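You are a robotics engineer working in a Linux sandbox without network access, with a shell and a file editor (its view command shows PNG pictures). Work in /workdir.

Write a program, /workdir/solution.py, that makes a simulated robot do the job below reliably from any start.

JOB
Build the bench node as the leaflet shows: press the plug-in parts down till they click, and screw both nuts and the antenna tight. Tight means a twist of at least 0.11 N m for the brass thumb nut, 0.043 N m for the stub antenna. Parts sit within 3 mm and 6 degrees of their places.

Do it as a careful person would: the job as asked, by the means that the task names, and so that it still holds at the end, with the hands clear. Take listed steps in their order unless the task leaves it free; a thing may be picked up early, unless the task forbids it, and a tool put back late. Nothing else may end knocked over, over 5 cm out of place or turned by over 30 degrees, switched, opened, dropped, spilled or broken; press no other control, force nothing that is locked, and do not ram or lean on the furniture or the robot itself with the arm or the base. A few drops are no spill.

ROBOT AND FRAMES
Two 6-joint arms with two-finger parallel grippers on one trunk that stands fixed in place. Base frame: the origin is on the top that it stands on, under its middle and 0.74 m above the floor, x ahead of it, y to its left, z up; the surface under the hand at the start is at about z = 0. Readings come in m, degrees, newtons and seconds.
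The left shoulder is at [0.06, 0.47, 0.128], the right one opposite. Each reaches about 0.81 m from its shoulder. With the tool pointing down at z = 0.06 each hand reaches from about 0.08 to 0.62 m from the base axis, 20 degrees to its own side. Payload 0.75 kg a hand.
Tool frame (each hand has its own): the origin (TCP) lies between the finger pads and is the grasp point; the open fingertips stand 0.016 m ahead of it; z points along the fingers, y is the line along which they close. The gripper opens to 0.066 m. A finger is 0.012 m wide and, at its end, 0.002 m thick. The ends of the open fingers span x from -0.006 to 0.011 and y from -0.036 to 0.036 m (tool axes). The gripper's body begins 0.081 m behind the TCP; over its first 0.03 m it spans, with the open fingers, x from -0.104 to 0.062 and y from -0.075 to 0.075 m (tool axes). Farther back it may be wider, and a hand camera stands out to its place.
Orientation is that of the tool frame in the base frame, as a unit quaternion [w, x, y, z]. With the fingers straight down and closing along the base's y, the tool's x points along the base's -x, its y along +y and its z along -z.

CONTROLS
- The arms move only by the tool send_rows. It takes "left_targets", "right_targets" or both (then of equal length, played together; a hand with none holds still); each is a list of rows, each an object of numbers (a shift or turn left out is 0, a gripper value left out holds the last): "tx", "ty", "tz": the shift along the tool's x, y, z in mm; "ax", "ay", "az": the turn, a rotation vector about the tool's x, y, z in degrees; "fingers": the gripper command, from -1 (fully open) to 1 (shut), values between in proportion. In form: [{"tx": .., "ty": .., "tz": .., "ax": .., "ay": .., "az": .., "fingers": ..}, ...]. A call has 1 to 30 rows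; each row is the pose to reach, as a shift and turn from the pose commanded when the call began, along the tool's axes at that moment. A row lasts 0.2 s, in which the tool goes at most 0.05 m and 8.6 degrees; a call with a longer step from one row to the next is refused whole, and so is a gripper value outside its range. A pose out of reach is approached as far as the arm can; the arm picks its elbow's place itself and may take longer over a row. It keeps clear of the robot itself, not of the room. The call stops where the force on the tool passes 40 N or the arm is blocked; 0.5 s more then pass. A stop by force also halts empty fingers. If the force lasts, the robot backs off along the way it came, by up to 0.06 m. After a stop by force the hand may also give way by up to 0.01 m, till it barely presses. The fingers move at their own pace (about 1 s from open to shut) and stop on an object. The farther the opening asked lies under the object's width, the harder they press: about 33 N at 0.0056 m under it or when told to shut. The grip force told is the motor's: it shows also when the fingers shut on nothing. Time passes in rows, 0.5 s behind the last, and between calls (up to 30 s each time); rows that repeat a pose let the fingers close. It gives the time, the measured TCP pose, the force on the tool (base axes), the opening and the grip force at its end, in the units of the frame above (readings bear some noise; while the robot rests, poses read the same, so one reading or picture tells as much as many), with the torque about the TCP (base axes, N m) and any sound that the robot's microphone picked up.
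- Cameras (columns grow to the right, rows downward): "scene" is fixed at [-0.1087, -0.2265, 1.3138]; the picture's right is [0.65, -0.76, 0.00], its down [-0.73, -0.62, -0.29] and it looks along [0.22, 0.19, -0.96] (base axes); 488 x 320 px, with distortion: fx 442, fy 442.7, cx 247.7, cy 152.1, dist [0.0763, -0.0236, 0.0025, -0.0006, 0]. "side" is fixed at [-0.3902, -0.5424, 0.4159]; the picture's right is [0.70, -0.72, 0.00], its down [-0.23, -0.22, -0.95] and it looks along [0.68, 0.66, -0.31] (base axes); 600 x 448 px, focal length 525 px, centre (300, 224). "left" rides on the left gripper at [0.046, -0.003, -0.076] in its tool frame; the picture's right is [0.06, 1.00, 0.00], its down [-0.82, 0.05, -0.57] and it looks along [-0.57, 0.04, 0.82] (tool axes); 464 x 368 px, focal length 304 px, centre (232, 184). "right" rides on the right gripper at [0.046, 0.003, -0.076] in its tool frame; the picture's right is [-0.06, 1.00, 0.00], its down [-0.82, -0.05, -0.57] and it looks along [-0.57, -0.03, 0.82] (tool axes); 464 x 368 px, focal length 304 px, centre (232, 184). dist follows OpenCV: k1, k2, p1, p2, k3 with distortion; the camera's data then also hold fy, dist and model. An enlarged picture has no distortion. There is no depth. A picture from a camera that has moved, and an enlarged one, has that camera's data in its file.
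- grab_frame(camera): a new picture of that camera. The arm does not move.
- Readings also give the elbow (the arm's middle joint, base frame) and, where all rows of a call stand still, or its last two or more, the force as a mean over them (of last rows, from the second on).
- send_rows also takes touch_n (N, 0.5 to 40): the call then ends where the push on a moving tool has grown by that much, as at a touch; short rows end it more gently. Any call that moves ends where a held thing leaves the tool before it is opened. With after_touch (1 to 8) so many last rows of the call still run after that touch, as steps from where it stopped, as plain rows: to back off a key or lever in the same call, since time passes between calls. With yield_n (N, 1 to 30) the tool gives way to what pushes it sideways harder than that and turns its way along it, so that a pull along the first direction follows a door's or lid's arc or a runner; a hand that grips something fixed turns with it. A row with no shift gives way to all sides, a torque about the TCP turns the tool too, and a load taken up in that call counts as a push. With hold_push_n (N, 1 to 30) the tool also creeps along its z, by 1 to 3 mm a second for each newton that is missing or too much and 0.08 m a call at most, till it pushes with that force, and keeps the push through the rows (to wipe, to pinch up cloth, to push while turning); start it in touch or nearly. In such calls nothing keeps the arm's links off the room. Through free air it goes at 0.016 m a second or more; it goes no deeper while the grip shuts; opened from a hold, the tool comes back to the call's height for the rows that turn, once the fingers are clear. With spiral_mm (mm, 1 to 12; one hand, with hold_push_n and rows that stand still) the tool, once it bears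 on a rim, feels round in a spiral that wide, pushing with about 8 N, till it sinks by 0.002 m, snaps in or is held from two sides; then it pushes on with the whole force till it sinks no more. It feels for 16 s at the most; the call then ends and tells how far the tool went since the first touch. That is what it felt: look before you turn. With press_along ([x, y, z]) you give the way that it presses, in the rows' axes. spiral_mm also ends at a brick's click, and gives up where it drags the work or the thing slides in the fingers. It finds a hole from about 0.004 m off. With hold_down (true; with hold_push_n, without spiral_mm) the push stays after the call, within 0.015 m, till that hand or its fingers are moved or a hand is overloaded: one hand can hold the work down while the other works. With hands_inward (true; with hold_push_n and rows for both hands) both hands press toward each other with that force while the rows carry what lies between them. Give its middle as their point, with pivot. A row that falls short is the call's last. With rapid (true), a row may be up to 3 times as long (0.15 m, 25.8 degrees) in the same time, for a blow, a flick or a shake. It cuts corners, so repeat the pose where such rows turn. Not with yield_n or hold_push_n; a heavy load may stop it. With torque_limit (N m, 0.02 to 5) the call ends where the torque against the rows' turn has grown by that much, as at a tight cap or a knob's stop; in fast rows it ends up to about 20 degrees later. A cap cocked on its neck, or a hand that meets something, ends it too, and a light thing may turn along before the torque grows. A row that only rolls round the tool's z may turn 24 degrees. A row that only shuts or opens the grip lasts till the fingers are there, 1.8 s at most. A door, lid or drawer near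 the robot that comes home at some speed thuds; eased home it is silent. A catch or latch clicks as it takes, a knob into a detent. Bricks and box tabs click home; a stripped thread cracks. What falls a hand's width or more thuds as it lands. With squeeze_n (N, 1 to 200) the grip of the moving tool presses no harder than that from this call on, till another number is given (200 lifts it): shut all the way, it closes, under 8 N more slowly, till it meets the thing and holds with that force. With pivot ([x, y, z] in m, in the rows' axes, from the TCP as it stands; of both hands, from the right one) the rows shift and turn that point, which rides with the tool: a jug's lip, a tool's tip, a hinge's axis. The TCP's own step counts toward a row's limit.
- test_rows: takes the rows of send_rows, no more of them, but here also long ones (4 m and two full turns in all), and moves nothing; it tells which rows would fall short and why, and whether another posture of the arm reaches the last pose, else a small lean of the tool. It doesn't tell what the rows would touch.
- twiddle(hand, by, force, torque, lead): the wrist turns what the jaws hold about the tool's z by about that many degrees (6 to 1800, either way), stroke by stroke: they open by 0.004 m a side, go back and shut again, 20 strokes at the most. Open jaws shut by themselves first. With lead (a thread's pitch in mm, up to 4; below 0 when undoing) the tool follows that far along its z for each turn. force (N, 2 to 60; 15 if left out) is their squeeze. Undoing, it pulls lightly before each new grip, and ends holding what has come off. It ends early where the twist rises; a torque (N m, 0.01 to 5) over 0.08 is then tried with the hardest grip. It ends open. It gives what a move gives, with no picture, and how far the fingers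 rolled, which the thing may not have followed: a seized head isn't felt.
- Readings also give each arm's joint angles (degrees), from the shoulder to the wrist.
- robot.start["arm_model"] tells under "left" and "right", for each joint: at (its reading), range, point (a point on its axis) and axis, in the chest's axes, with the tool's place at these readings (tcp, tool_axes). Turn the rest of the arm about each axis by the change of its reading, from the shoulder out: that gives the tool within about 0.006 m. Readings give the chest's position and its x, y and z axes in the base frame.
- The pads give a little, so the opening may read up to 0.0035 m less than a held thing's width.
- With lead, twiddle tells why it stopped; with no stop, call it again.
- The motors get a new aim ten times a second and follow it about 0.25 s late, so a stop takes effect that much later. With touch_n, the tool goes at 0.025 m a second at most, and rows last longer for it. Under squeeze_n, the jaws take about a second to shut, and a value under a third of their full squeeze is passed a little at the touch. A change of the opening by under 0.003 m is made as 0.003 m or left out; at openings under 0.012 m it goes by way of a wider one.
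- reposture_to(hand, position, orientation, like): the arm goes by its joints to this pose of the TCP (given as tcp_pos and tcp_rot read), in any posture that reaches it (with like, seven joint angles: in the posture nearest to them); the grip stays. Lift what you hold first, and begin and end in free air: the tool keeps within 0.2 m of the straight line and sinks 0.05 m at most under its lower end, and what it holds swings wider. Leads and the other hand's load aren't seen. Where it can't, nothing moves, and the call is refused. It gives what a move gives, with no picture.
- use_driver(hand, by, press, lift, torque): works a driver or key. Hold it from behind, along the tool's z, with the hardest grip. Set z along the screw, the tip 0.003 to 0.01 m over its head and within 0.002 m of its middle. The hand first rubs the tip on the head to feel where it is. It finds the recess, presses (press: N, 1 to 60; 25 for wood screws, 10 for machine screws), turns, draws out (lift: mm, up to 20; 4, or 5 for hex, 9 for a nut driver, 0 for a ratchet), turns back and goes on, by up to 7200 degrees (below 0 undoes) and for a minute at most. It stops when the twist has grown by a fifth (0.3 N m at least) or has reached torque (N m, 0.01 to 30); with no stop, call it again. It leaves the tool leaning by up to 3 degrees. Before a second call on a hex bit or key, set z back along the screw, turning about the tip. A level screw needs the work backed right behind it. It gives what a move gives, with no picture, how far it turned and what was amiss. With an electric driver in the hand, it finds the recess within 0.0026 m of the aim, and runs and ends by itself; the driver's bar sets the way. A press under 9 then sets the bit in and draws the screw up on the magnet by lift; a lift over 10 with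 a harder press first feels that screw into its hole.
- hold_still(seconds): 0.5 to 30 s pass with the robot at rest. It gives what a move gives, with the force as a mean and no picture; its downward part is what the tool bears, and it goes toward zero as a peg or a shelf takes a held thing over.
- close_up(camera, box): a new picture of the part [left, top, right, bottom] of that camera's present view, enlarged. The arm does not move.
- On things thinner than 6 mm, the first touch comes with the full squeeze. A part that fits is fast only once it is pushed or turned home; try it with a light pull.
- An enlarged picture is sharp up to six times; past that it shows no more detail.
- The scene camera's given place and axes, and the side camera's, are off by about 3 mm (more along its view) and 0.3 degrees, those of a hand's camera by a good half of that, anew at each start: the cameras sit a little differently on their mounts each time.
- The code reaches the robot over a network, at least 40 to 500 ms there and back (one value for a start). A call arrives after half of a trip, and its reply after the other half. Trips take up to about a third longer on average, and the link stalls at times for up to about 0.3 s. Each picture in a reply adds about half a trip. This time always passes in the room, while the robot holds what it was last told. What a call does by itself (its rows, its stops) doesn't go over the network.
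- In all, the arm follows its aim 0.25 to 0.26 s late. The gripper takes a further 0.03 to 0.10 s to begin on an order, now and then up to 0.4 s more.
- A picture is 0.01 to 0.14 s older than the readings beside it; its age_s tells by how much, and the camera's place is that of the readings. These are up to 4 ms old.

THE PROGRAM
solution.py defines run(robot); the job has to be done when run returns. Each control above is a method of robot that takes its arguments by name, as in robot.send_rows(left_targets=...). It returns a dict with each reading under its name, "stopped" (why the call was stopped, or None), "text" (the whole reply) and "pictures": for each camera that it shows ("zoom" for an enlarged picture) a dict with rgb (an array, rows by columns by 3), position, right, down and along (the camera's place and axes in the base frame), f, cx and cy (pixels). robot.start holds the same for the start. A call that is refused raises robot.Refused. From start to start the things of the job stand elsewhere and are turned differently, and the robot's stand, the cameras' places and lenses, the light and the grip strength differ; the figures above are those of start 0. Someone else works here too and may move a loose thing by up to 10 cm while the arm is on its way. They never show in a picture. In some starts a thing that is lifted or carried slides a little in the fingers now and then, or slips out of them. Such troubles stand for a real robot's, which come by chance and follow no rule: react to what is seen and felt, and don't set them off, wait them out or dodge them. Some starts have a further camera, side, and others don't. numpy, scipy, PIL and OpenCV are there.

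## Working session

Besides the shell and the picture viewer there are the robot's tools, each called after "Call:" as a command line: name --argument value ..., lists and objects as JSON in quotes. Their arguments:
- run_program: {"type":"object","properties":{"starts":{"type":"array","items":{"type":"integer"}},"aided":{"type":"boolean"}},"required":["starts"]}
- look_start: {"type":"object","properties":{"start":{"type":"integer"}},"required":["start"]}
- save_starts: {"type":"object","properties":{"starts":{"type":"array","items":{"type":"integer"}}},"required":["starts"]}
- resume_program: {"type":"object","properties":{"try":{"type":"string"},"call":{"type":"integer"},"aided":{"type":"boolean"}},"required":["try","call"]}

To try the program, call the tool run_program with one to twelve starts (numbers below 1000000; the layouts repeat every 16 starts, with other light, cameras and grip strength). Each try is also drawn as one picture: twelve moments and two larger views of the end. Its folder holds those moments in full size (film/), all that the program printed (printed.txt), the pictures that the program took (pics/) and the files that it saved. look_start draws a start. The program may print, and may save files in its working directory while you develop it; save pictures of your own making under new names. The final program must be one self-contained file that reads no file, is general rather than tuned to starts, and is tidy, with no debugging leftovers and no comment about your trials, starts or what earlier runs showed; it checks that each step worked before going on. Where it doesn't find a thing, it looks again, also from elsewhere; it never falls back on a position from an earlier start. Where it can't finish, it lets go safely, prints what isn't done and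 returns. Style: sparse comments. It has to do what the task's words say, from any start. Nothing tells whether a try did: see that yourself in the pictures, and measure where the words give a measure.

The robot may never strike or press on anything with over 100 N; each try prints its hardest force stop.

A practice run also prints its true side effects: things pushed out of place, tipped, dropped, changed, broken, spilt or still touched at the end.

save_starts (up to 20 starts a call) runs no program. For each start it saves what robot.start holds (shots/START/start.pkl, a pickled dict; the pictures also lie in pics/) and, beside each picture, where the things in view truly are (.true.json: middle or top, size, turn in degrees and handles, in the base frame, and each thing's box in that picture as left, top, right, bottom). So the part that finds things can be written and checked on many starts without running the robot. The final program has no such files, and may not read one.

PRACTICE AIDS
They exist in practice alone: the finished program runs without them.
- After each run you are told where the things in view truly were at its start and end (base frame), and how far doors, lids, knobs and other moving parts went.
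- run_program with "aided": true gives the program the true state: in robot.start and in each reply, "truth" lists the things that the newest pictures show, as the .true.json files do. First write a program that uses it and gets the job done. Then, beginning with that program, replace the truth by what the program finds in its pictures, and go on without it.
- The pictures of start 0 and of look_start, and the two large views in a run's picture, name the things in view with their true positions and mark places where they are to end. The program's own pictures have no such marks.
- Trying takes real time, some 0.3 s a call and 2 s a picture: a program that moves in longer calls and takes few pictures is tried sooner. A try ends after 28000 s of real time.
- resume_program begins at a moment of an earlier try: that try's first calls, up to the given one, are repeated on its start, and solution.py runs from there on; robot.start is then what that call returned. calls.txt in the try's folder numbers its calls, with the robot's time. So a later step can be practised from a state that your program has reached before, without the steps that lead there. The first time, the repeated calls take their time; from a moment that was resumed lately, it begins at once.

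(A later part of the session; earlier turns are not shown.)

```bash
cd /workdir; ls; wc -l src/* dev/*.py; cat src/a_geom.py src/b_kin.py
```

```text
dev
mont.py
pics
runs
shots
solution.py
src
start0
truthtab.py
   79 src/a_geom.py
   51 src/b_kin.py
  154 src/c_shape.py
  210 src/e_vision.py
   55 dev/base0.py
   51 dev/bundle.py
   91 dev/collect.py
    7 dev/data.py
   17 dev/e1.py
   27 dev/e2.py
   22 dev/e3.py
   44 dev/init_poses.py
   36 dev/kin0.py
   44 dev/kinid.py
   87 dev/pm.py
   16 dev/rectify.py
  991 total
"""Builds the bench node. Lengths are in mm, angles in degrees, poses are 4 x 4 matrices."""
import itertools

import cv2
import numpy as np
from scipy.spatial import ConvexHull
from scipy.spatial.transform import Rotation

# ---------------------------------------------------------------- geometry

X, Y, Z = np.eye(3)
DOWN = np.diag([-1.0, 1.0, -1.0])
norm = np.linalg.norm


def unit(v):
    return v / (norm(v, axis=-1, keepdims=True) + 1e-12)


def rot(vector):
    return cv2.Rodrigues(np.radians(np.asarray(vector, float)))[0]


def rotvec(R):
    return np.degrees(Rotation.from_matrix(R[:3, :3]).as_rotvec())


def pose(R=None, p=(0, 0, 0)):
    T = np.eye(4)
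    if R is not None:
        T[:3, :3] = R
    T[:3, 3] = p
    return T


def shift(x=0.0, y=0.0, z=0.0):
    return pose(None, (x, y, z))


def turn(vector):
    return pose(rot(vector))


def inv(T):
    return pose(T[:3, :3].T, -T[:3, :3].T @ T[:3, 3])


def apply(T, points):
    return np.asarray(points, float) @ T[:3, :3].T + T[:3, 3]


def angle(a, b):
    return np.degrees(np.arccos(np.clip(unit(a) @ unit(b), -1, 1)))


def wrap(a):
    return (a + 180.0) % 360.0 - 180.0


def heading(v):
    return np.degrees(np.arctan2(v[1], v[0]))


def swing(a, b):
    """The shortest rotation that takes direction a to direction b."""
    axis = np.cross(a, b)
    if norm(axis) < 1e-9:
        axis = np.cross(a, X if abs(unit(a)[0]) < 0.9 else Y)
    return rot(unit(axis) * angle(a, b))


def blend(A, B, share):
    return pose(rot(rotvec(B[:3, :3] @ A[:3, :3].T) * share) @ A[:3, :3], A[:3, 3] + share * (B[:3, 3] - A[:3, 3]))


def gap(A, B):
    return norm(A[:3, 3] - B[:3, 3]), norm(rotvec(A[:3, :3] @ B[:3, :3].T))


# ---------------------------------------------------------------- kinematics

SIDE = {"left": 1, "right": -1}
JOINT_AXES = np.array([Z, Y, Y, X, Y, X])
LINKS = np.array([[0, 0, 0], [59.55, 0, 300], [200, 0, 0], [100, 0, 0], [104.7, 0, 0], [95, 0, 0]])
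FLANGE = np.array([[0, 0, 1], [0, 1, 0], [-1, 0, 0.0]])
LIMITS = np.array([[-175, 175], [-104, 70], [2, 178], [-175, 175], [-105, 126], [-175, 175.0]])


def shoulder(side):
    return np.array([60.0, 470.0 * SIDE[side], 128.0])


def chain(side, q):
    """The tool's pose, and a point on and the direction of each joint's axis."""
    p, R, points, axes = shoulder(side), np.eye(3), [], []
    for j in range(6):
        points.append(p)
        axes.append(R @ JOINT_AXES[j])
        R = R @ rot(JOINT_AXES[j] * (q[j] - (90 if j == 2 else 0)))
        p = p + R @ LINKS[j]
    return pose(R @ FLANGE, p), np.array(points), np.array(axes)


def jacobian(side, q):
    T, points, axes = chain(side, q)
    return np.r_[np.radians(np.cross(axes, T[:3, 3] - points)).T, axes.T]


def solve_joints(side, T):
    """Joint angles with the elbow up and the wrist unflipped, or None out of reach."""
    wrist = T[:3, 3] - T[:3, 2] * LINKS[4:, 0].sum() - shoulder(side)
    upper, fore, span = norm(LINKS[1]), LINKS[2:4, 0].sum(), norm(wrist)
    if not 60 < span < upper + fore - 0.5:
        return None
    crook = np.degrees(np.arctan2(LINKS[1, 0], LINKS[1, 2]))
    at_shoulder = np.degrees(np.arccos((upper ** 2 + span ** 2 - fore ** 2) / (2 * upper * span)))
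    at_elbow = np.degrees(np.arccos((upper ** 2 + fore ** 2 - span ** 2) / (2 * upper * fore)))
    q = [heading(wrist), angle(wrist, Z) - at_shoulder - crook, 180 + crook - at_elbow]
    M = (rot(Z * q[0]) @ rot(Y * (q[1] + q[2] - 90))).T @ T[:3, :3] @ FLANGE.T
    return np.r_[q, np.degrees([np.arctan2(M[1, 0], -M[2, 0]), np.arccos(np.clip(M[0, 0], -1, 1)),
                                np.arctan2(M[0, 1], M[0, 2])])]


def joint_room(q):
    """How far the posture is from the nearest limit or from the stretched wrist."""
    if q is None:
        return -99.0
    return min((q - LIMITS[:, 0]).min(), (LIMITS[:, 1] - q).min(), q[4] - 12, q[2] - 13)
```

```bash
cd /workdir; cat src/c_shape.py src/e_vision.py
```

```text
# ---------------------------------------------------------------- shapes

# Colour under the light that gives the bench its own, and how far that colour can be trusted.
PAINTS = {
    "bench": ((100, 135, 172), 1.0), "metal": ((205, 207, 208), 0.2), "white": ((225, 225, 220), 0.6),
    "black": ((38, 38, 40), 0.9), "grey": ((135, 138, 145), 0.6), "brass": ((190, 155, 45), 0.8),
    "pcb": ((48, 125, 62), 0.9), "navy": ((42, 46, 84), 0.8), "red": ((195, 45, 50), 1.0),
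    "orange": ((225, 112, 45), 1.0), "green": ((45, 160, 100), 1.0), "hole": ((60, 70, 80), 0.0),
    "slate": ((78, 78, 82), 0.8), "finger": ((25, 25, 25), 0.9),
}
PAINT = {name: i for i, name in enumerate(PAINTS)}
COLOUR = np.array([c for c, _ in PAINTS.values()], np.float32)
TRUST = np.array([t for _, t in PAINTS.values()])


class Solid:
    """A convex piece. Only edges with weight are matched in pictures."""

    def __init__(self, points, paint, fillet=0.0, weight=1.0):
        hull = ConvexHull(np.asarray(points, float))
        self.paint, self.corners = PAINT[paint], hull.points[hull.vertices]
        normals = hull.equations[:, :3]
        self.planes = hull.equations[np.unique(hull.equations.round(5) + 0.0, axis=0, return_index=True)[1]]
        i, k = np.nonzero(hull.neighbors > np.arange(len(normals))[:, None])
        j = hull.neighbors[i, k]
        ends = [hull.points[hull.simplices[i, (k + n) % 3]] for n in (1, 2)]
        edges = np.c_[ends[0], ends[1], normals[i], normals[j], np.tile([fillet, weight], (len(i), 1))]
        keep = ((normals[i] * normals[j]).sum(1) < 0.9999) & (norm(ends[0] - ends[1], axis=1) > 0.1)
        if np.ptp(self.corners, axis=0).min() < 0.1:
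            thin = np.ptp(self.corners, axis=0).argmin()
            keep &= ends[0][:, thin] > self.corners[:, thin].mean()
        self.edges = edges[keep & (weight > 0)]

    def moved(self, T):
        other = object.__new__(Solid)
        R = T[:3, :3]
        other.paint, other.corners = self.paint, apply(T, self.corners)
        normals = self.planes[:, :3] @ R.T
        other.planes = np.c_[normals, self.planes[:, 3] - normals @ T[:3, 3]]
        e = self.edges
        other.edges = np.c_[apply(T, e[:, :3]), apply(T, e[:, 3:6]), e[:, 6:9] @ R.T, e[:, 9:12] @ R.T, e[:, 12:]]
        return other


def moved(solids, T):
    return [s.moved(T) for s in solids]


def corners(solids):
    return np.concatenate([s.corners for s in solids])


def layer(outline, z):
    return [(x, y, z) for x, y in outline]


def rect(x, y, sx, sy):
    return [(x + i * sx / 2, y + j * sy / 2) for i, j in ((-1, -1), (1, -1), (1, 1), (-1, 1))]


def circle(x, y, r, n=24):
    r *= 1 + 3.3 / n ** 2
    return [(x + r * np.cos(a), y + r * np.sin(a)) for a in np.arange(n) * 2 * np.pi / n]


def prism(outline, z0, z1, paint, **kw):
    return Solid(layer(outline, z0) + layer(outline, z1), paint, **kw)


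def box(x, y, sx, sy, z0, z1, paint, **kw):
    return prism(rect(x, y, sx, sy), z0, z1, paint, **kw)


def lathe(x, y, profile, paint, **kw):
    return Solid([p for r, z in profile for p in layer(circle(x, y, r), z)], paint, **kw)


def rod(x, y, r, z0, z1, paint, **kw):
    return lathe(x, y, [(r, z0), (r, z1)], paint, **kw)


def decal(outline, z, paint, **kw):
    return prism(outline, z, z + 0.02, paint, **kw)


def socket(x, y, sx, sy, wall, lead, z0, z1, paint):
    """Four walls with a lead-in round an opening of sx by sy."""
    rings = [(rect(x, y, sx + 2 * grow, sy + 2 * grow), z)
             for grow, z in ((0, z0), (0, z1 - lead), (lead, z1), (wall, z1), (wall, z0))]
    return [Solid([(*ring[k % 4], z) for ring, z in rings for k in (i, i + 1)], paint) for i in range(4)]


def cast(solids, eye, rays):
    """Where rays from the eye first meet the solids: distance (in ray lengths), paint, normal, solid."""
    depth, paint = np.full(len(rays), np.inf), np.zeros(len(rays), int)
    normal, which = np.zeros((len(rays), 3)), np.full(len(rays), -1)
    if not len(rays):
        return depth, paint, normal, which
    frame = swing(unit(rays).mean(0), Z)
    seen = rays @ frame.T
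    u, v = seen[:, 0] / seen[:, 2], seen[:, 1] / seen[:, 2]
    for n, solid in enumerate(solids):
        c = (solid.corners - eye) @ frame.T
        if c[:, 2].min() > 1:
            (u0, v0), (u1, v1) = (c[:, :2] / c[:, 2:]).min(0), (c[:, :2] / c[:, 2:]).max(0)
            near = np.flatnonzero((u >= u0) & (u <= u1) & (v >= v0) & (v <= v1))
        else:
            near = np.arange(len(rays))
        if not len(near):
            continue
        slope = rays[near] @ solid.planes[:, :3].T + 1e-12
        t = -(solid.planes[:, :3] @ eye + solid.planes[:, 3]) / slope
        entries = np.where(slope < 0, t, -np.inf)
        face = entries.argmax(1)
        enter = entries[np.arange(len(near)), face]
        hit = (enter < np.where(slope > 0, t, np.inf).min(1)) & (enter > 0) & (enter < depth[near])
        at = near[hit]
        depth[at], paint[at], normal[at], which[at] = enter[hit], solid.paint, solid.planes[face[hit], :3], n
    return depth, paint, normal, which


def outline(solids, eye, pixel, others=(), spacing=5.0):
    """Points on the edges that show from the eye, with their direction, weight and the paints beside them."""
    e = np.concatenate([s.edges for s in solids])
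    facing = [(e[:, k:k + 3] * (eye - e[:, :3])).sum(1) > 0 for k in (6, 9)]
    rim = facing[0] != facing[1]
    keep = rim | (facing[0] & ((e[:, 6:9] * e[:, 9:12]).sum(1) < 0.87))
    e, rim = e[keep], rim[keep]
    along = e[:, 3:6] - e[:, :3]
    length = norm(np.cross(along, unit(e[:, :3] - eye)), axis=1) / (pixel * spacing)
    count = np.maximum(np.round(length), 1).astype(int)
    k = np.repeat(np.arange(len(e)), count)
    share = (np.arange(len(k)) - np.repeat(np.cumsum(count) - count, count) + 0.5) / count[k]
    points, along, e, rim = e[k, :3] + along[k] * share[:, None], unit(along[k]), e[k], rim[k]
    weight = e[:, 13] * np.minimum(length / count, 1.3)[k]
    across = unit(np.cross(points - eye, along))
    mitre = e[:, 6:9] + e[:, 9:12]
    flip = np.where((across * mitre).sum(1) < 0, -1, 1)[:, None]
    across, along = across * flip, along * flip
    probes = np.r_[points - across * pixel * 0.6, points + across * pixel * 0.6]
    depth, paint, normal, which = cast(list(solids) + list(others), eye, probes - eye)
    n = len(points)
    depth = (np.minimum(depth, 9.0) - 1) * norm(probes - eye, axis=1)
    shown = np.minimum(depth[:n], depth[n:]) > -0.5 - 2.5 * pixel
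    contrast = paint[:n] != paint[n:]
    shaded = ((normal[:n] * normal[n:]).sum(1) < 0.87) | (np.abs(depth[:n] - depth[n:]) > 1 + 5 * pixel)
    fillet = e[:, 12:13]
    points = points + fillet * (np.where(rim[:, None], across, unit(mitre))
                                - mitre / (1 + (e[:, 6:9] * e[:, 9:12]).sum(1))[:, None])
    weight = weight * np.where(contrast, 1.0, np.where(fillet[:, 0] > 0, 0.3, 0.5))
    keep = shown & (contrast | shaded) & (which[:n] < len(solids))
    return points[keep], across[keep], weight[keep], paint[:n][keep], paint[n:][keep]


# ---------------------------------------------------------------- pictures

def tone(rgb):
    return np.log(rgb + np.float32(30))


def hue(toned):
    """Two colour differences and the brightness."""
    return np.stack([toned[..., 0] - toned[..., 1], toned[..., 2] - toned[..., 1], toned.mean(-1)], -1)


class View:
    """A picture without distortion, balanced so that the bench has its own colour."""

    def __init__(self, picture, T, bench):
        self.T, self.f, self.centre = T, picture["f"], np.array([picture["cx"], picture["cy"]]) - 0.5
        self.rgb = np.asarray(picture["rgb"], np.float32)
        self.size = np.array(self.rgb.shape[1::-1])
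        self.balance(bench)

    def balance(self, bench):
        few = self.rgb[::4, ::4].reshape(-1, 3)
        for width in (0.12, 0.07):
            off = hue(tone(few)) - hue(tone(np.asarray(bench, np.float32)))
            near = (norm(off[:, :2], axis=1) < width) & (np.abs(off[:, 2]) < 0.35)
            if near.mean() > 0.12:
                bench = np.median(few[near], axis=0)
        self.bench = bench
        self.image = tone(self.rgb * (COLOUR[0] / bench).astype(np.float32))
        self.blurred = {}

    def blur(self, sigma):
        if sigma not in self.blurred:
            self.blurred[sigma] = cv2.GaussianBlur(self.image, (0, 0), sigma)
        return self.blurred[sigma]

    def project(self, points):
        q = apply(inv(self.T), points)
        return q[..., :2] / np.maximum(q[..., 2:], 1) * self.f + self.centre

    def rays(self, pixels):
        u = (np.asarray(pixels, float) - self.centre) / self.f
        return np.concatenate([u, np.ones_like(u[..., :1])], -1) @ self.T[:3, :3].T

    def onto(self, pixels, z):
        rays = self.rays(pixels)
        return self.T[:3, 3] + rays * ((z - self.T[2, 3]) / rays[..., 2:])

    def inside(self, pixels, margin=0):
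        return ((pixels >= margin) & (pixels <= self.size - 1 - margin)).all(-1)

    def pixel(self, point):
        return max(apply(inv(self.T), point)[2], 10) / self.f

    def edges(self, solids, T, others=(), spacing=5.0):
        """The outline of solids at T that lies in the picture; others may hide it."""
        pixel = self.pixel(apply(T, corners(solids).mean(0)))
        points, across, *rest = outline(solids, apply(inv(T), self.T[:3, 3]), pixel, moved(others, inv(T)), spacing)
        at = self.project(apply(T, points))
        normal = unit(self.project(apply(T, points + 0.1 * across)) - at)
        keep = self.inside(at, 3)
        return [a[keep] for a in (points, at, normal, *rest)]

    def steps(self, at, normal, near, far, reach):
        """The three clearest colour steps within reach across each point: where they lie and how clear they are."""
        stride = max(1.0, round(reach / 8))
        s = np.arange(-np.ceil(reach / stride) - 2, np.ceil(reach / stride) + 3) * stride
        image, along = self.blur(0.7 * stride), normal[:, ::-1] * [-1, 1]
        profile = 0
        for k in (-1.5, 0, 1.5):
            u = ((at + k * along)[:, None] + s[:, None] * normal[:, None]).astype(np.float32)
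            profile = profile + cv2.remap(image, u[..., 0], u[..., 1], cv2.INTER_LINEAR, None, cv2.BORDER_REPLICATE)
        slope = (profile[:, 2:] - profile[:, :-2]) / 3
        size = norm(slope, axis=2)
        expected = tone(COLOUR[far]) - tone(COLOUR[near])
        trust = (np.minimum(TRUST[near], TRUST[far]) * np.minimum(norm(expected, axis=1) / 0.7, 1))[:, None]
        size *= 1 - trust * np.clip(0.55 - (unit(slope) * unit(expected)[:, None]).sum(2), 0, 0.85)
        a, b, c = size[:, :-2], size[:, 1:-1], size[:, 2:]
        peaks = np.where((b > a) & (b >= c), b, 0)
        best = np.argsort(-peaks, axis=1)[:, :3]
        fine = s[2:-2] + stride * np.clip(0.5 * (a - c) / np.minimum(a - 2 * b + c, -1e-6), -0.5, 0.5)
        height = np.take_along_axis(peaks, best, 1)
        clear = height ** 2 / (height ** 2 + 0.11 ** 2) * np.sqrt(height / (height[:, :1] + 1e-6))
        return np.take_along_axis(fine, best, 1), clear


class Fit:
    """A pose, the share of its outline that the pictures bear out, that outline's length and the pose's spread."""

    def __init__(self, T, support=0.0, length=0.0, spread=None):
        self.T, self.support, self.length = T, support, length
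        self.spread = np.eye(6) * 1e4 if spread is None else spread


def fit(views, solids, T, reaches=(10, 5, 3), others=(), loose=(30, 30, 30, 20, 20, 20), axes=None, prior=None):
    """Pull the outline onto the pictures' edges. loose is the doubt about the prior: shifts and turns along axes."""
    prior = T if prior is None else prior
    axes = np.kron(np.eye(2), np.eye(3) if axes is None else axes[:3, :3])
    stiff = axes @ np.diag(1.0 / np.square(np.array(loose, float))) @ axes.T
    result = Fit(T)
    for reach in reaches:
        found = []
        for view in views:
            points, at, normal, weight, near, far = view.edges(solids, T, others, max(4.0, reach * 0.7))
            if len(points):
                found.append((view, points, at, normal, weight, *view.steps(at, normal, near, far, reach)))
        if sum(len(f[1]) for f in found) < 8:
            return Fit(T)
        for width in np.maximum(reach * np.array([0.7, 0.5, 0.35, 0.25]), 0.9):
            H = stiff.copy()
            g = -stiff @ np.r_[T[:3, 3] - prior[:3, 3], rotvec(T[:3, :3] @ prior[:3, :3].T)]
            held = total = length = 0.0
            for view, points, at, normal, weight, offsets, clear in found:
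                P = apply(T, points)
                now = view.project(P)
                miss = offsets - ((now - at) * normal).sum(1)[:, None]
                merit = clear / (1 + (miss / width) ** 2) ** 2
                pick = merit.argmax(1)[:, None]
                miss, merit = np.take_along_axis(miss, pick, 1)[:, 0], np.take_along_axis(merit, pick, 1)[:, 0]
                depth = apply(inv(view.T), P)[:, 2:]
                pull = np.c_[normal * view.f, -(normal * (now - view.centre)).sum(1)] / depth @ view.T[:3, :3].T
                J = np.c_[pull, np.radians(np.cross(P - T[:3, 3], pull))]
                w = weight * merit / (1.5 + (0.15 * view.f / depth[:, 0]) ** 2)
                H += (J.T * w) @ J
                g += (J.T * w) @ miss
                slack = 1.3 + 0.12 * view.f / depth[:, 0]
                held += (weight * np.take_along_axis(clear, pick, 1)[:, 0] * (np.abs(miss) < slack)).sum()
                total += weight.sum()
                length += (weight * depth[:, 0]).sum() / view.f * max(4.0, reach * 0.7)
            step = np.linalg.solve(H, g)
            T = pose(rot(step[3:]) @ T[:3, :3], T[:3, 3] + step[:3])
            result = Fit(T, held / total, length, np.linalg.inv(H))
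    return result


def likeness(toned):
    """For each paint, how well each pixel matches it, from 0 to 1."""
    h = hue(toned)
    maps = []
    for name, colour in zip(PAINTS, COLOUR):
        best = 0
        shades = {"bench": (0.6, 0.8, 1.0, 1.2), "black": (0.4, 1, 1.7), "finger": (0.4, 1.0),
                  "metal": (0.45, 0.65, 0.9, 1.25), "white": (0.6, 0.85, 1.1)}.get(name, (0.45, 0.7, 1.0, 1.3))
        for shade in shades:
            for glare in (0,) if name in ("bench", "finger") else (0, 25):
                off = h - hue(tone(colour * np.float32(shade) + np.float32(glare)))
                width = 0.075 if name == "bench" else 0.09 + 0.13 * norm(hue(tone(colour))[:2])
                best = np.maximum(best, np.exp(-0.5 * ((off[..., 0] ** 2 + off[..., 1] ** 2) / np.float32(width ** 2)
                                                       + (off[..., 2] / 0.2) ** 2)))
        maps.append(best)
    return np.array(maps, np.float32)


class Finder:
    """Slides rendered guesses over a reduced copy of a picture and scores their edges and colours."""

    def __init__(self, view, point, pixel):
        self.view, self.scale = view, min(1.0, view.pixel(point) / pixel)
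        small = cv2.resize(view.image, None, fx=self.scale, fy=self.scale, interpolation=cv2.INTER_AREA)
        smooth = cv2.GaussianBlur(small, (0, 0), 0.7)
        gx, gy = (cv2.Sobel(smooth, cv2.CV_32F, *d, scale=0.25) for d in ((1, 0), (0, 1)))
        maps = []
        for a in np.arange(8) * np.pi / 8:
            c, s = np.float32(np.cos(a)), np.float32(np.sin(a))
            edge = np.maximum(norm(c * gx + s * gy, axis=2) - norm(c * gy - s * gx, axis=2), 0)
            edge = edge ** 2 / (edge ** 2 + 0.12 ** 2)
            maps.append(0.5 * (edge + cv2.dilate(edge, np.ones((3, 3)))) - 0.3)
        like = likeness(smooth)
        floor = np.array([0.15 if t > 0.5 else 0.45 for t in TRUST], np.float32)[:, None, None]
        colour = like * (1 - 0.6 * like[0]) - floor * like[0] - 0.35 * (1 - like) * (TRUST > 0.5)[:, None, None]
        colour[PAINT["hole"]] = 0
        self.maps = np.concatenate([np.array(maps), colour]).astype(np.float32)
        self.padded = {}

    def template(self, solids, T, others):
        view, spacing = self.view, 2.5 / self.scale
        _, at, normal, weight, _, _ = view.edges(solids, T, others, spacing) if self.whole(solids, T) else [()] * 6
        if len(at) < 6:
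            return None
        bins = np.round(np.arctan2(normal[:, 1], normal[:, 0]) * 8 / np.pi).astype(int) % 8
        low, high = at.min(0), at.max(0)
        step = max(spacing, np.sqrt(np.prod(high - low) / 160))
        grid = np.stack(np.meshgrid(*(np.arange(a + step / 2, b + 1, step) for a, b in zip(low, high))), -1)
        grid = grid.reshape(-1, 2)
        _, paint, _, which = cast(list(solids) + moved(others, inv(T)), apply(inv(T), view.T[:3, 3]),
                                  view.rays(grid) @ T[:3, :3])
        hit = (which >= 0) & (which < len(solids))
        at = np.round((np.r_[at, grid[hit]] + 0.5) * self.scale - 0.5).astype(int)
        return np.r_[bins, 8 + paint[hit]], at, np.r_[weight, np.full(hit.sum(), 0.8 * weight.sum() / max(hit.sum(), 1))]

    def whole(self, solids, T):
        return self.view.inside(self.view.project(T[:3, 3]), -0.2 * self.view.size.min())

    def slide(self, solids, T, reach, others=()):
        """The best score of the guess T within reach, and the guess moved there at the same height."""
        template = self.template(solids, T, others)
        if template is None:
            return -1.0, 0.0, T
        r = int(np.ceil(reach / self.view.pixel(T[:3, 3]) * self.scale))
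        pad = r + 2
        if pad not in self.padded:
            self.padded[pad] = np.pad(self.maps, ((0, 0), (pad, pad), (pad, pad)))
        maps, score = self.padded[pad], np.zeros((2 * r + 1, 2 * r + 1), np.float32)
        for k, (x, y), w in zip(template[0], template[1] + 2, template[2].astype(np.float32)):
            score += w * maps[k, y:y + 2 * r + 1, x:x + 2 * r + 1]
        y, x = np.unravel_index(score.argmax(), score.shape)
        p = self.view.onto(self.view.project(T[:3, 3]) + (np.array([x, y]) - r) / self.scale, T[2, 3])
        return score.max() / template[2].sum(), template[2].sum(), pose(T[:3, :3], p)
```

```bash
cd /workdir; cat dev/pm.py dev/params.json dev/collect.py dev/data.py
```

```text
"""parametric models for measuring"""
import sys; sys.path.insert(0,'/workdir')
import numpy as np
src=''.join(open(f'/workdir/src/{n}.py').read() for n in('a_geom','b_kin','c_shape','e_vision'))
exec(src)
class P(dict):
    __getattr__=dict.__getitem__
HOLES=[(-45,-22),(13,-22)]
def ctrl(p):
    S=[box(0,0,104,58,-p.t,0,'navy')]
    S+=[decal(circle(x,p.hy,p.hr),0,'hole') for x in(p.hx0,p.hx1)]
    S+=socket(p.fx,p.fy,p.fsx,p.fsy,p.fw,p.fl,0,p.fh,'grey')
    S+=socket(p.rx,p.ry,p.rsx,p.rsy,p.rw,p.rl,0,p.rh,'red')
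    S+=socket(p.px,p.gy,p.psx,p.gsy,p.pw,p.pl,0,p.ph,'green')
    S+=socket(p.px,p.oy,p.psx,p.osy,p.pw,p.pl,0,p.ph,'orange')
    S+=[box(p.ax,p.ay,p.ab,p.ab,0,p.ah,'brass'),lathe(p.ax,p.ay,[(p.ar,p.ah),(p.ar,p.at-p.ac),(p.ar-p.ac,p.at)],'brass')]
    S+=[box(p.ux,p.uy,p.usx,p.usy,p.uz,-p.t,'black')]
    return S
def comp(p):
    S=[box(0,0,104,58,-p.t,0,'pcb')]
    S+=[decal(circle(x,y,p.hr),0,'hole') for x in(p.hx0,p.hx1) for y in(p.hy,-p.hy)]
    S+=socket(p.cx,p.cy,p.csx,p.csy,p.cw,p.cl,0,p.ch,'black')
    S+=socket(p.ux,p.uy,p.usx,p.usy,p.uw,p.ul,0,p.uh,'black')
    S+=[decal(rect(p.ux,p.uy,p.usx,p.usy),0,'black',weight=0)]
    S+=[box(p.cx,p.cy,p.ds,p.ds,0,p.dh,'metal')]
    S+=[box(p.x1,p.y1,p.sx1,p.sy1,0,p.h1,'metal'),box(p.x2,p.y2,p.sx2,p.sy2,0,p.h2,'metal'),box(p.x2,p.y3,p.sx2,p.sy2,0,p.h2,'metal')]
    S+=[box(p.ix,p.iy,p.isz,p.isz,0,p.ih,'slate',weight=0.5)]
    return S
def chassis(p):
    S=[box(0,0,136,80,0,p.t,'metal',fillet=p.f),box(p.ix,0,p.isx,p.isy,p.t,p.t2,'metal')]
    S+=[box(p.wx,0,p.wt,p.wy,p.t2,p.wh,'metal',fillet=p.f),box(p.lx,0,p.lt,p.wy,p.t2,p.lh,'metal',fillet=p.f),box(p.bx,0,p.bt,p.by,p.t2,p.bh,'metal')]
    for x in(p.hx0,p.hx1):
        S+=[rod(x,y,p.br,p.t2,p.bh,'metal') for y in(p.hy,-p.hy)]
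        S+=[lathe(x,p.hy,[(p.sr,p.bh),(p.sr,p.sh-p.sc),(p.st,p.sh)],'metal'),lathe(x,-p.hy,[(p.sr,p.bh),(p.sr,p.pm),(p.pt,p.ph)],'metal')]
    return S
def plug(n,col):
    def f(p):
        L=p.L
        S=[box(0,0,p.bx,L,p.th,p.H,col,fillet=p.f)]
        def sec(g): 
            a,b=p.tx/2-g,p.tl/2-g
            return [(-a,-b),(a,-b),(a,b-p.k),(a-p.k,b),(-a,b)]
        S+=[Solid(layer(sec(p.c),0)+layer(sec(0),p.cz)+layer(sec(0),p.th),col)]
        S+=[box(p.bx/2+0.01,(i-(n-1)/2)*p.pitch,0.02,p.ww,p.w0,p.w1,'black') for i in range(n)]
        return S
    return f
def radio(p):
    return [box(0,0,p.sx,p.sy,p.th,p.H,'red',fillet=p.f),box(0,p.ly,p.lx,p.ls,p.H,p.lh,'metal'),box(0,0,p.tx,p.ty,0,p.th,'black')]
def fan(p):
    m=p.m; a=p.s/2-p.mi
    return [box(0,0,p.s,p.s,p.th,p.H,'black',fillet=p.f),decal(circle(0,0,p.hr),p.H+p.hz,'white'),decal([(a,a),(a-m,a),(a,a-m)],p.H,'white'),box(0,0,p.tx,p.ty,0,p.th,'black'),decal(circle(0,0,p.r,16),p.H-0.01,'finger',weight=0.5)]
def cooler(p):
    return [box(0,0,p.sx,p.sy,p.th,p.bh,'metal'),box(0,0,p.tx,p.ty,0,p.th,'metal')]+[box((i-3.5)*p.pitch,0,p.ft,p.sy,p.bh,p.H,'metal') for i in range(8)]
def spacer(p):
    return [rod(0,0,p.r,0,p.H,'white'),decal(circle(0,0,p.hr),p.H,'hole')]
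def nut(p):
    return [rod(0,0,p.r,p.th,p.H,'brass'),rod(0,0,p.br,0,p.th,'brass'),decal(circle(0,0,p.hr),p.H,'black')]
def antenna(p):
    return [rod(0,0,p.r,0,p.th,'brass'),lathe(0,0,[(p.r1,p.th),(p.r2,p.H-p.c),(p.r3,p.H)],'black')]
M={
'controller':(ctrl,P(t=1.6,hx0=-45,hx1=13,hy=-22,hr=3,fx=-15.5,fy=4.7,fsx=26.5,fsy=20.5,fw=2.5,fl=1,fh=5,rx=19,ry=12.5,rsx=12.5,rsy=20.5,rw=2,rl=1,rh=5,px=44,gy=13,oy=-15.5,psx=9,gsy=20,osy=15,pw=2,pl=1,ph=7,ax=-45,ay=20,ab=8,ah=5,ar=2.8,at=14,ac=.6,ux=-16,uy=22,usx=38,usy=7,uz=-18)),
'computer':(comp,P(t=1.6,hx0=-45,hx1=13,hy=-22,hr=3,cx=-16,cy=-3,csx=27,csy=20,cw=2.3,cl=1,ch=5,ux=-16,uy=21,usx=38,usy=7,uw=2,ul=1,uh=8,ds=14,dh=1.5,x1=43,y1=-18,sx1=20,sy1=16,h1=13.5,x2=44,y2=1,y3=19,sx2=17,sy2=13.5,h2=15.5,ix=14,iy=-1,isz=9,ih=1)),
'node':(chassis,P(t=3,f=.3,ix=0,isx=122,isy=66,t2=6,wx=-59.5,wt=3,wy=66,wh=30,lx=59.5,lt=3,lh=12,bx=46,bt=4,by=52,bh=11,hx0=-45,hx1=13,hy=-22,br=4.5,sr=2.3,sh=43,sc=1,st=1.6,pm=13,pt=1,ph=16)),
'four-pole':(plug(4,'green'),P(L=22.3,bx=12,th=8,H=22,f=.5,tx=8.5,tl=19.5,k=2.5,c=1,cz=1.5,pitch=5.08,ww=3.6,w0=10.5,w1=15.5)),
'three-pole':(plug(3,'orange'),P(L=17.2,bx=12,th=8,H=22,f=.5,tx=8.5,tl=14.5,k=2.5,c=1,cz=1.5,pitch=5.08,ww=3.6,w0=10.5,w1=15.5)),
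'radio':(radio,P(sx=16,sy=24,th=6,H=17,f=.6,ly=-4,lx=13,ls=14,lh=19,tx=12,ty=20)),
'clip-in':(fan,P(s=36,th=6,H=19,f=.3,hr=6,hz=0,m=7,mi=.5,tx=26,ty=20,r=15)),
'chip':(cooler,P(sx=28,sy=20,th=3,bh=6,tx=26,ty=19,pitch=3.8,ft=1.3,H=16)),
'nylon':(spacer,P(r=6,H=20,hr=2.8)),
'brass':(nut,P(r=10,th=7,H=15,br=5.5,hr=2.7)),
'stub':(antenna,P(r=6,th=7,r1=5.8,r2=4.5,r3=3,c=3,H=49)),
}
import json,os
if os.path.exists('/workdir/dev/params.json'):
    for k,v in json.load(open('/workdir/dev/params.json')).items(): M[k][1].update({a:b for a,b in v.items() if a in M[k][1]})
def mkview(f,bench=None):
    j=json.load(open(f.replace('.png','.json'))); j['rgb']=cv2.imread(f)[...,::-1]
    R=np.c_[j['right'],j['down'],j['along']]; u,_,vt=np.linalg.svd(R)
    return View(j,pose(u@vt,np.array(j['position'])*1000),COLOUR[0] if bench is None else bench)
def draw(v,S,T,others=(),k=1,crop=False):
    im=cv2.resize(np.ascontiguousarray(v.rgb[...,::-1]).astype(np.uint8),None,fx=k,fy=k,interpolation=cv2.INTER_CUBIC)
    pts,at,*_=v.edges(S,T,others,3)
    for u in (at+.5)*k-.5: cv2.circle(im,(int(round(u[0]*16)),int(round(u[1]*16))),9,(255,0,255),-1,cv2.LINE_AA,4)
    if crop and len(at):
        a=np.maximum((at.min(0)-12)*k,0).astype(int); b=((at.max(0)+12)*k).astype(int); im=im[a[1]:b[1],a[0]:b[0]]
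        s=crop/max(im.shape); im=cv2.resize(im,None,fx=s,fy=s,interpolation=cv2.INTER_AREA if s<1 else cv2.INTER_CUBIC)
    return im
{"controller": {"t": 1.2875125375565115, "hx0": -45.06176550788829, "hx1": 13.000437182253316, "hy": -21.952322432515565, "hr": 2.9774596722481, "fx": -14.929982591375062, "fy": 4.847604527594826, "fsx": 26.475721720719836, "fsy": 20.451054806817762, "fw": 2.2759736942755575, "fl": 0.9941306446818179, "fh": 5.04591701719407, "rx": 19.16023540923948, "ry": 12.90626983102471, "rsx": 12.371070947612493, "rsy": 20.397220342248264, "rw": 1.9372287102305044, "rl": 1.0862585071478918, "rh": 5.199701279416554, "px": 44.1549256066293, "gy": 12.849255914663232, "oy": -15.112698141927158, "psx": 9.376281763076713, "gsy": 20.46646360287985, "osy": 15.380237342538829, "pw": 1.845863253881651, "pl": 1.0421066775503967, "ph": 7.010956519295565, "ax": -44.99549547105361, "ay": 19.767212561225648, "ab": 7.75799622734004, "ah": 4.604214326541244, "ar": 2.057100587266644, "at": 11.952408589945213, "ac": 0.15, "ux": -15.962363249324195, "uy": 20.74453744661957, "usx": 36.106569653649565, "usy": 5.947335267415792, "uz": -18.829191387052663}, "computer": {"t": 0.3221972669117789, "hx0": -44.93667904018813, "hx1": 12.93249067253996, "hy": -21.956336062414483, "hr": 3.004019589874242, "cx": -16.054182438425737, "cy": -2.0366651593555485, "csx": 28.679999429647072, "csy": 20.615379773169966, "cw": 1.9053168947261538, "cl": 0.7916367339968597, "ch": 4.575268903238785, "ux": -16.03105609947924, "uy": 20.93097369922833, "usx": 36.92052410404972, "usy": 6.958467987797417, "uw": 1.8586382748138897, "ul": 0.9352025765612726, "uh": 8.923531974041513, "ds": 13.885600437058875, "dh": 1.6519601882837454, "x1": 42.82383421947659, "y1": -17.894034321246913, "sx1": 19.68015775791014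, "sy1": 15.553350934959026, "h1": 13.320926471993515, "x2": 43.49717313794196, "y2": 1.0186107149149375, "y3": 18.91563756223522, "sx2": 18.2952007182301, "sy2": 13.647862002312065, "h2": 15.371854411072482, "ix": 13.839773518980245, "iy": -0.42754223036067845, "isz": 9.408784460227496, "ih": 1.3752593756709315}, "node": {"t": 2.7812126833552964, "f": 0.3, "ix": -0.6548070033877175, "isx": 120.88901296068794, "isy": 66.75246312232235, "t2": 5.668695874965487, "wx": -59.79045478885099, "wt": 2.206783612278577, "wy": 66.90021937270669, "wh": 28.84054274522069, "lx": 58.14731473204912, "lt": 4.365030314007609, "lh": 11.225025666942265, "bx": 45.23074240067927, "bt": 4.792721580133455, "by": 52.28665599063907, "bh": 10.392702500926449, "hx0": -45.15058142011424, "hx1": 13.31930239615838, "hy": -22.31497214524402, "br": 4.812302316827991, "sr": 2.2024951623613966, "sh": 41.37012022707429, "sc": 0.957530569414293, "st": 1.4806082591040024, "pm": 13.47029670382557, "pt": 0.8427747432971274, "ph": 15.13198445181765}, "four-pole": {"L": 21.518489244131743, "bx": 11.974702017547658, "th": 7.536392957652566, "H": 22, "f": 0.5, "tx": 8.836564804897312, "tl": 19.799921684362157, "k": 2.9544062443139585, "c": 0.8441906642813605, "cz": 1.1853852865186012, "pitch": 4.935941718517177, "ww": 3.3733773373192517, "w0": 9.406576410337259, "w1": 15.319773925994076}, "three-pole": {"L": 16.553828950143778, "bx": 12.205754980248825, "th": 7.333295392458605, "H": 22, "f": 0.5, "tx": 9.111406829458028, "tl": 14.85148515693982, "k": 2.9409409949473604, "c": 0.8599345103464948, "cz": 1.1563408478396657, "pitch": 4.9261018450991285, "ww": 3.3054951354181923, "w0": 9.439300065452237, "w1": 15.293650993366633}, "radio": {"sx": 15.964387003819372, "sy": 24, "th": 5.165653909112207, "H": 17.277849570982713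, "f": 0.6, "ly": -3.2929488825653905, "lx": 12.980789540404205, "ls": 14.46075335343203, "lh": 19, "tx": 11.252916487308477, "ty": 19.435625553638772}, "clip-in": {"s": 36, "th": 5.520854434041177, "H": 19, "f": 0.3, "hr": 6.218948506098625, "hz": -1.0, "m": 7.462047158526426, "mi": 0.6450298240057294, "tx": 23.678319114414933, "ty": 20.07196777954523, "r": 14.646468540971373}, "chip": {"sx": 28, "sy": 20.321542457203474, "th": 0.5912688791177603, "bh": 3.8869079976967615, "tx": 26.063337679556703, "ty": 19.858305217569317, "pitch": 3.8834920743774597, "ft": 1.4021629468789008, "H": 16}, "nylon": {"r": 6, "H": 19.515376557931848, "hr": 2.6452645211549677}, "brass": {"r": 10, "th": 7.261846162345959, "H": 15, "br": 5.265027515522539, "hr": 2.651637105700358}, "stub": {"r": 6, "th": 7.889375423749253, "r1": 5.994983285682063, "r2": 4.740820261431387, "r3": 3.2119803031568446, "c": 2.859936975344567, "H": 49}}import pickle
np.set_printoptions(precision=2, suppress=True, linewidth=200)
def _cam(sg):
    r=np.array([0.06*sg,1,0]); a=unit(np.array([-0.572,0.035*sg,0.82])); r=unit(r-a*(r@a))
    return pose(np.c_[r,np.cross(a,r),a],(46.3,-2.5*sg,-76.3))
CAM={'left':_cam(1),'right':_cam(-1)}
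BODY=np.array([(x,y,z) for x in(-104,0,62) for y in(-75,0,75) for z in(-81,-140)]+[(0,36,16),(0,-36,16)],float)
class Bot:
    def __init__(s,robot):
        s.r=robot; s.last=dict(robot.start); s.cmd={h:s.T(h) for h in SIDE}; s.L=[]
        s.truth={}
    def T(s,h):
        q=s.last[h+'_tcp_rot']
        return pose(Rotation.from_quat([q[1],q[2],q[3],q[0]]).as_matrix(), np.array(s.last[h+'_tcp_pos'])*1000)
    def upd(s,r):
        s.last.update(r)
        for t in r.get('truth',[]) or []: s.truth[(t['name'],tuple(t['centre']))]=t
        return r
    def rows(s,h,Ts,fingers=None,**kw):
        while Ts:
            rows=[]
            for T in Ts[:30]:
                D=inv(s.cmd[h])@T
                row=dict(zip(('tx','ty','tz','ax','ay','az'),map(float,np.r_[D[:3,3],rotvec(D)])))
                if fingers is not None: row['fingers']=fingers
                rows.append(row)
            r=s.upd(s.r.send_rows(**{h+'_targets':rows},**kw)); s.cmd[h]=Ts[:30][-1]; Ts=Ts[30:]
            if r['stopped'] or 'short' in r['text']: print('STOP',r['stopped'],r['text'][:200]); s.cmd[h]=s.T(h); break
        return r
    def path(s,h,T):
        a=solve_joints(h,s.cmd[h]); b=solve_joints(h,T)
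        n=1
        while True:
            P=[chain(h,a+(b-a)*i/n)[0] for i in range(n+1)]
            if all(gap(u,v)[0]<45 and gap(u,v)[1]<8.2 for u,v in zip(P,P[1:])): return P[1:]
            n+=1
    def free(s,T,floor=75):
        P=apply(T,BODY)
        return P[:,2].min()>floor and (P[:,0]-480-0.4*np.maximum(P[:,2]-130,0)).max()<0 and norm(P[:,:2]+np.outer(np.maximum(P[:,2]-60,0),(0.2,0)),axis=1).min()>75 and ((P[:,1]>-440)|(P[:,0]<420)).all()
    def ok(s,h,T):
        if joint_room(solve_joints(h,T))<6 or not s.free(T): return False
        if norm(T[:2,3]-shoulder(h)[:2])<200: return False
        return all(s.free(U) for U in s.path(h,T))
    def go(s,h,T):
        P=s.path(h,T); return s.rows(h,P+[T])
    def project(s,h,P):
        q=apply(inv(s.T(h)@CAM[h]),P)
        return np.array([232+303.6*q[0]/q[2],184+303.6*q[1]/q[2]])
    def view(s,h,P,az,tilt,dist,side=0,off=(0,-0.15)):
        R=rot([0,0,az])@rot([side,-tilt,0])@DOWN
        c=np.array(P)-unit(R@CAM[h][:3,:3]@np.r_[off,1.])*dist
        return pose(R,c-R@CAM[h][:3,3])
    def zoom(s,cam,c,z,tag=None):
        W,H={'scene':(488,320),'side':(600,448)}.get(cam,(464,368))
        w,h=W/z,H/z
        x=min(max(c[0]-w/2,0),W-w); y=min(max(c[1]-h/2,0),H-h)
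        p=s.upd(s.r.close_up(camera=cam,box=[float(x),float(y),float(x+w),float(y+h)]))['pictures']['zoom']
        s.L.append(dict(tag=tag,cam=cam,pic={k:v for k,v in p.items() if k!='rgb'},read={k:v for k,v in s.last.items() if k.startswith(cam+'_') or k=='time'},cmd=s.cmd.get(cam)))
        return p
def park(h): return pose(rot([0,0,-30*SIDE[h]])@DOWN,(270,480*SIDE[h],250))
def run(robot):
    b=Bot(robot); b.upd(robot.start); rng=np.random.default_rng(1)
    for h in SIDE:
        b.go(h,shift(z=max(0,250-b.cmd[h][2,3]))@b.cmd[h]); b.go(h,park(h))
    for c in [(x,y) for x in(81,244,407) for y in (53,160,267)]: b.zoom('scene',c,2.9,'tile')
    things=[t for t in b.truth.values() if any(w in t['name'] for w in('chassis','computer','controller','spacer','cooler','brass','plug','radio','fan','antenna'))]
    print(len(things))
    for h in SIDE:
        b.zoom(h,(232,140),1.7,'fingers')
        todo=[]
        for t in things:
            P=np.array(t['centre'])*1000; big=t['size'][0]>0.1
            n=0
            for i in range(300):
                if big: a=(rng.uniform(-180,180),rng.uniform(-35,25),rng.uniform(200,380),rng.uniform(-20,20),(rng.uniform(-.3,.3),rng.uniform(-.35,-.1)))
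                else: a=(rng.uniform(-180,180),rng.uniform(-15,5),rng.uniform(190,230))
                T=b.view(h,P,*a)
                if joint_room(solve_joints(h,T))>8 and b.free(T) and T[2,3]<300:
                    todo.append((T,t,P,min(5,a[2]/(95 if big else 60)))); n+=1
                    if n==(7 if big else 1): break
        while todo:
            q=solve_joints(h,b.cmd[h])
            todo.sort(key=lambda e:np.abs(solve_joints(h,e[0])-q).max())
            T,t,P,z=todo.pop(0)
            if not b.ok(h,T): continue
            b.go(h,T)
            b.zoom(h,b.project(h,P),z,t)
        U=shift(z=max(0,230-b.cmd[h][2,3]))@b.cmd[h]
        if b.ok(h,U): b.go(h,U)
        b.go(h,park(h))
    pickle.dump((b.L,list(b.truth.values())),open('log.pkl','wb'))
import pickle,glob,cv2,numpy as np
def load(run):
    L,truth=pickle.load(open(run+'/log.pkl','rb'))
    fs=sorted(glob.glob(run+'/pics/*zoom.png'))
    assert len(fs)==len(L)
    for e,f in zip(L,fs): e['file']=f
    return L,truth
```

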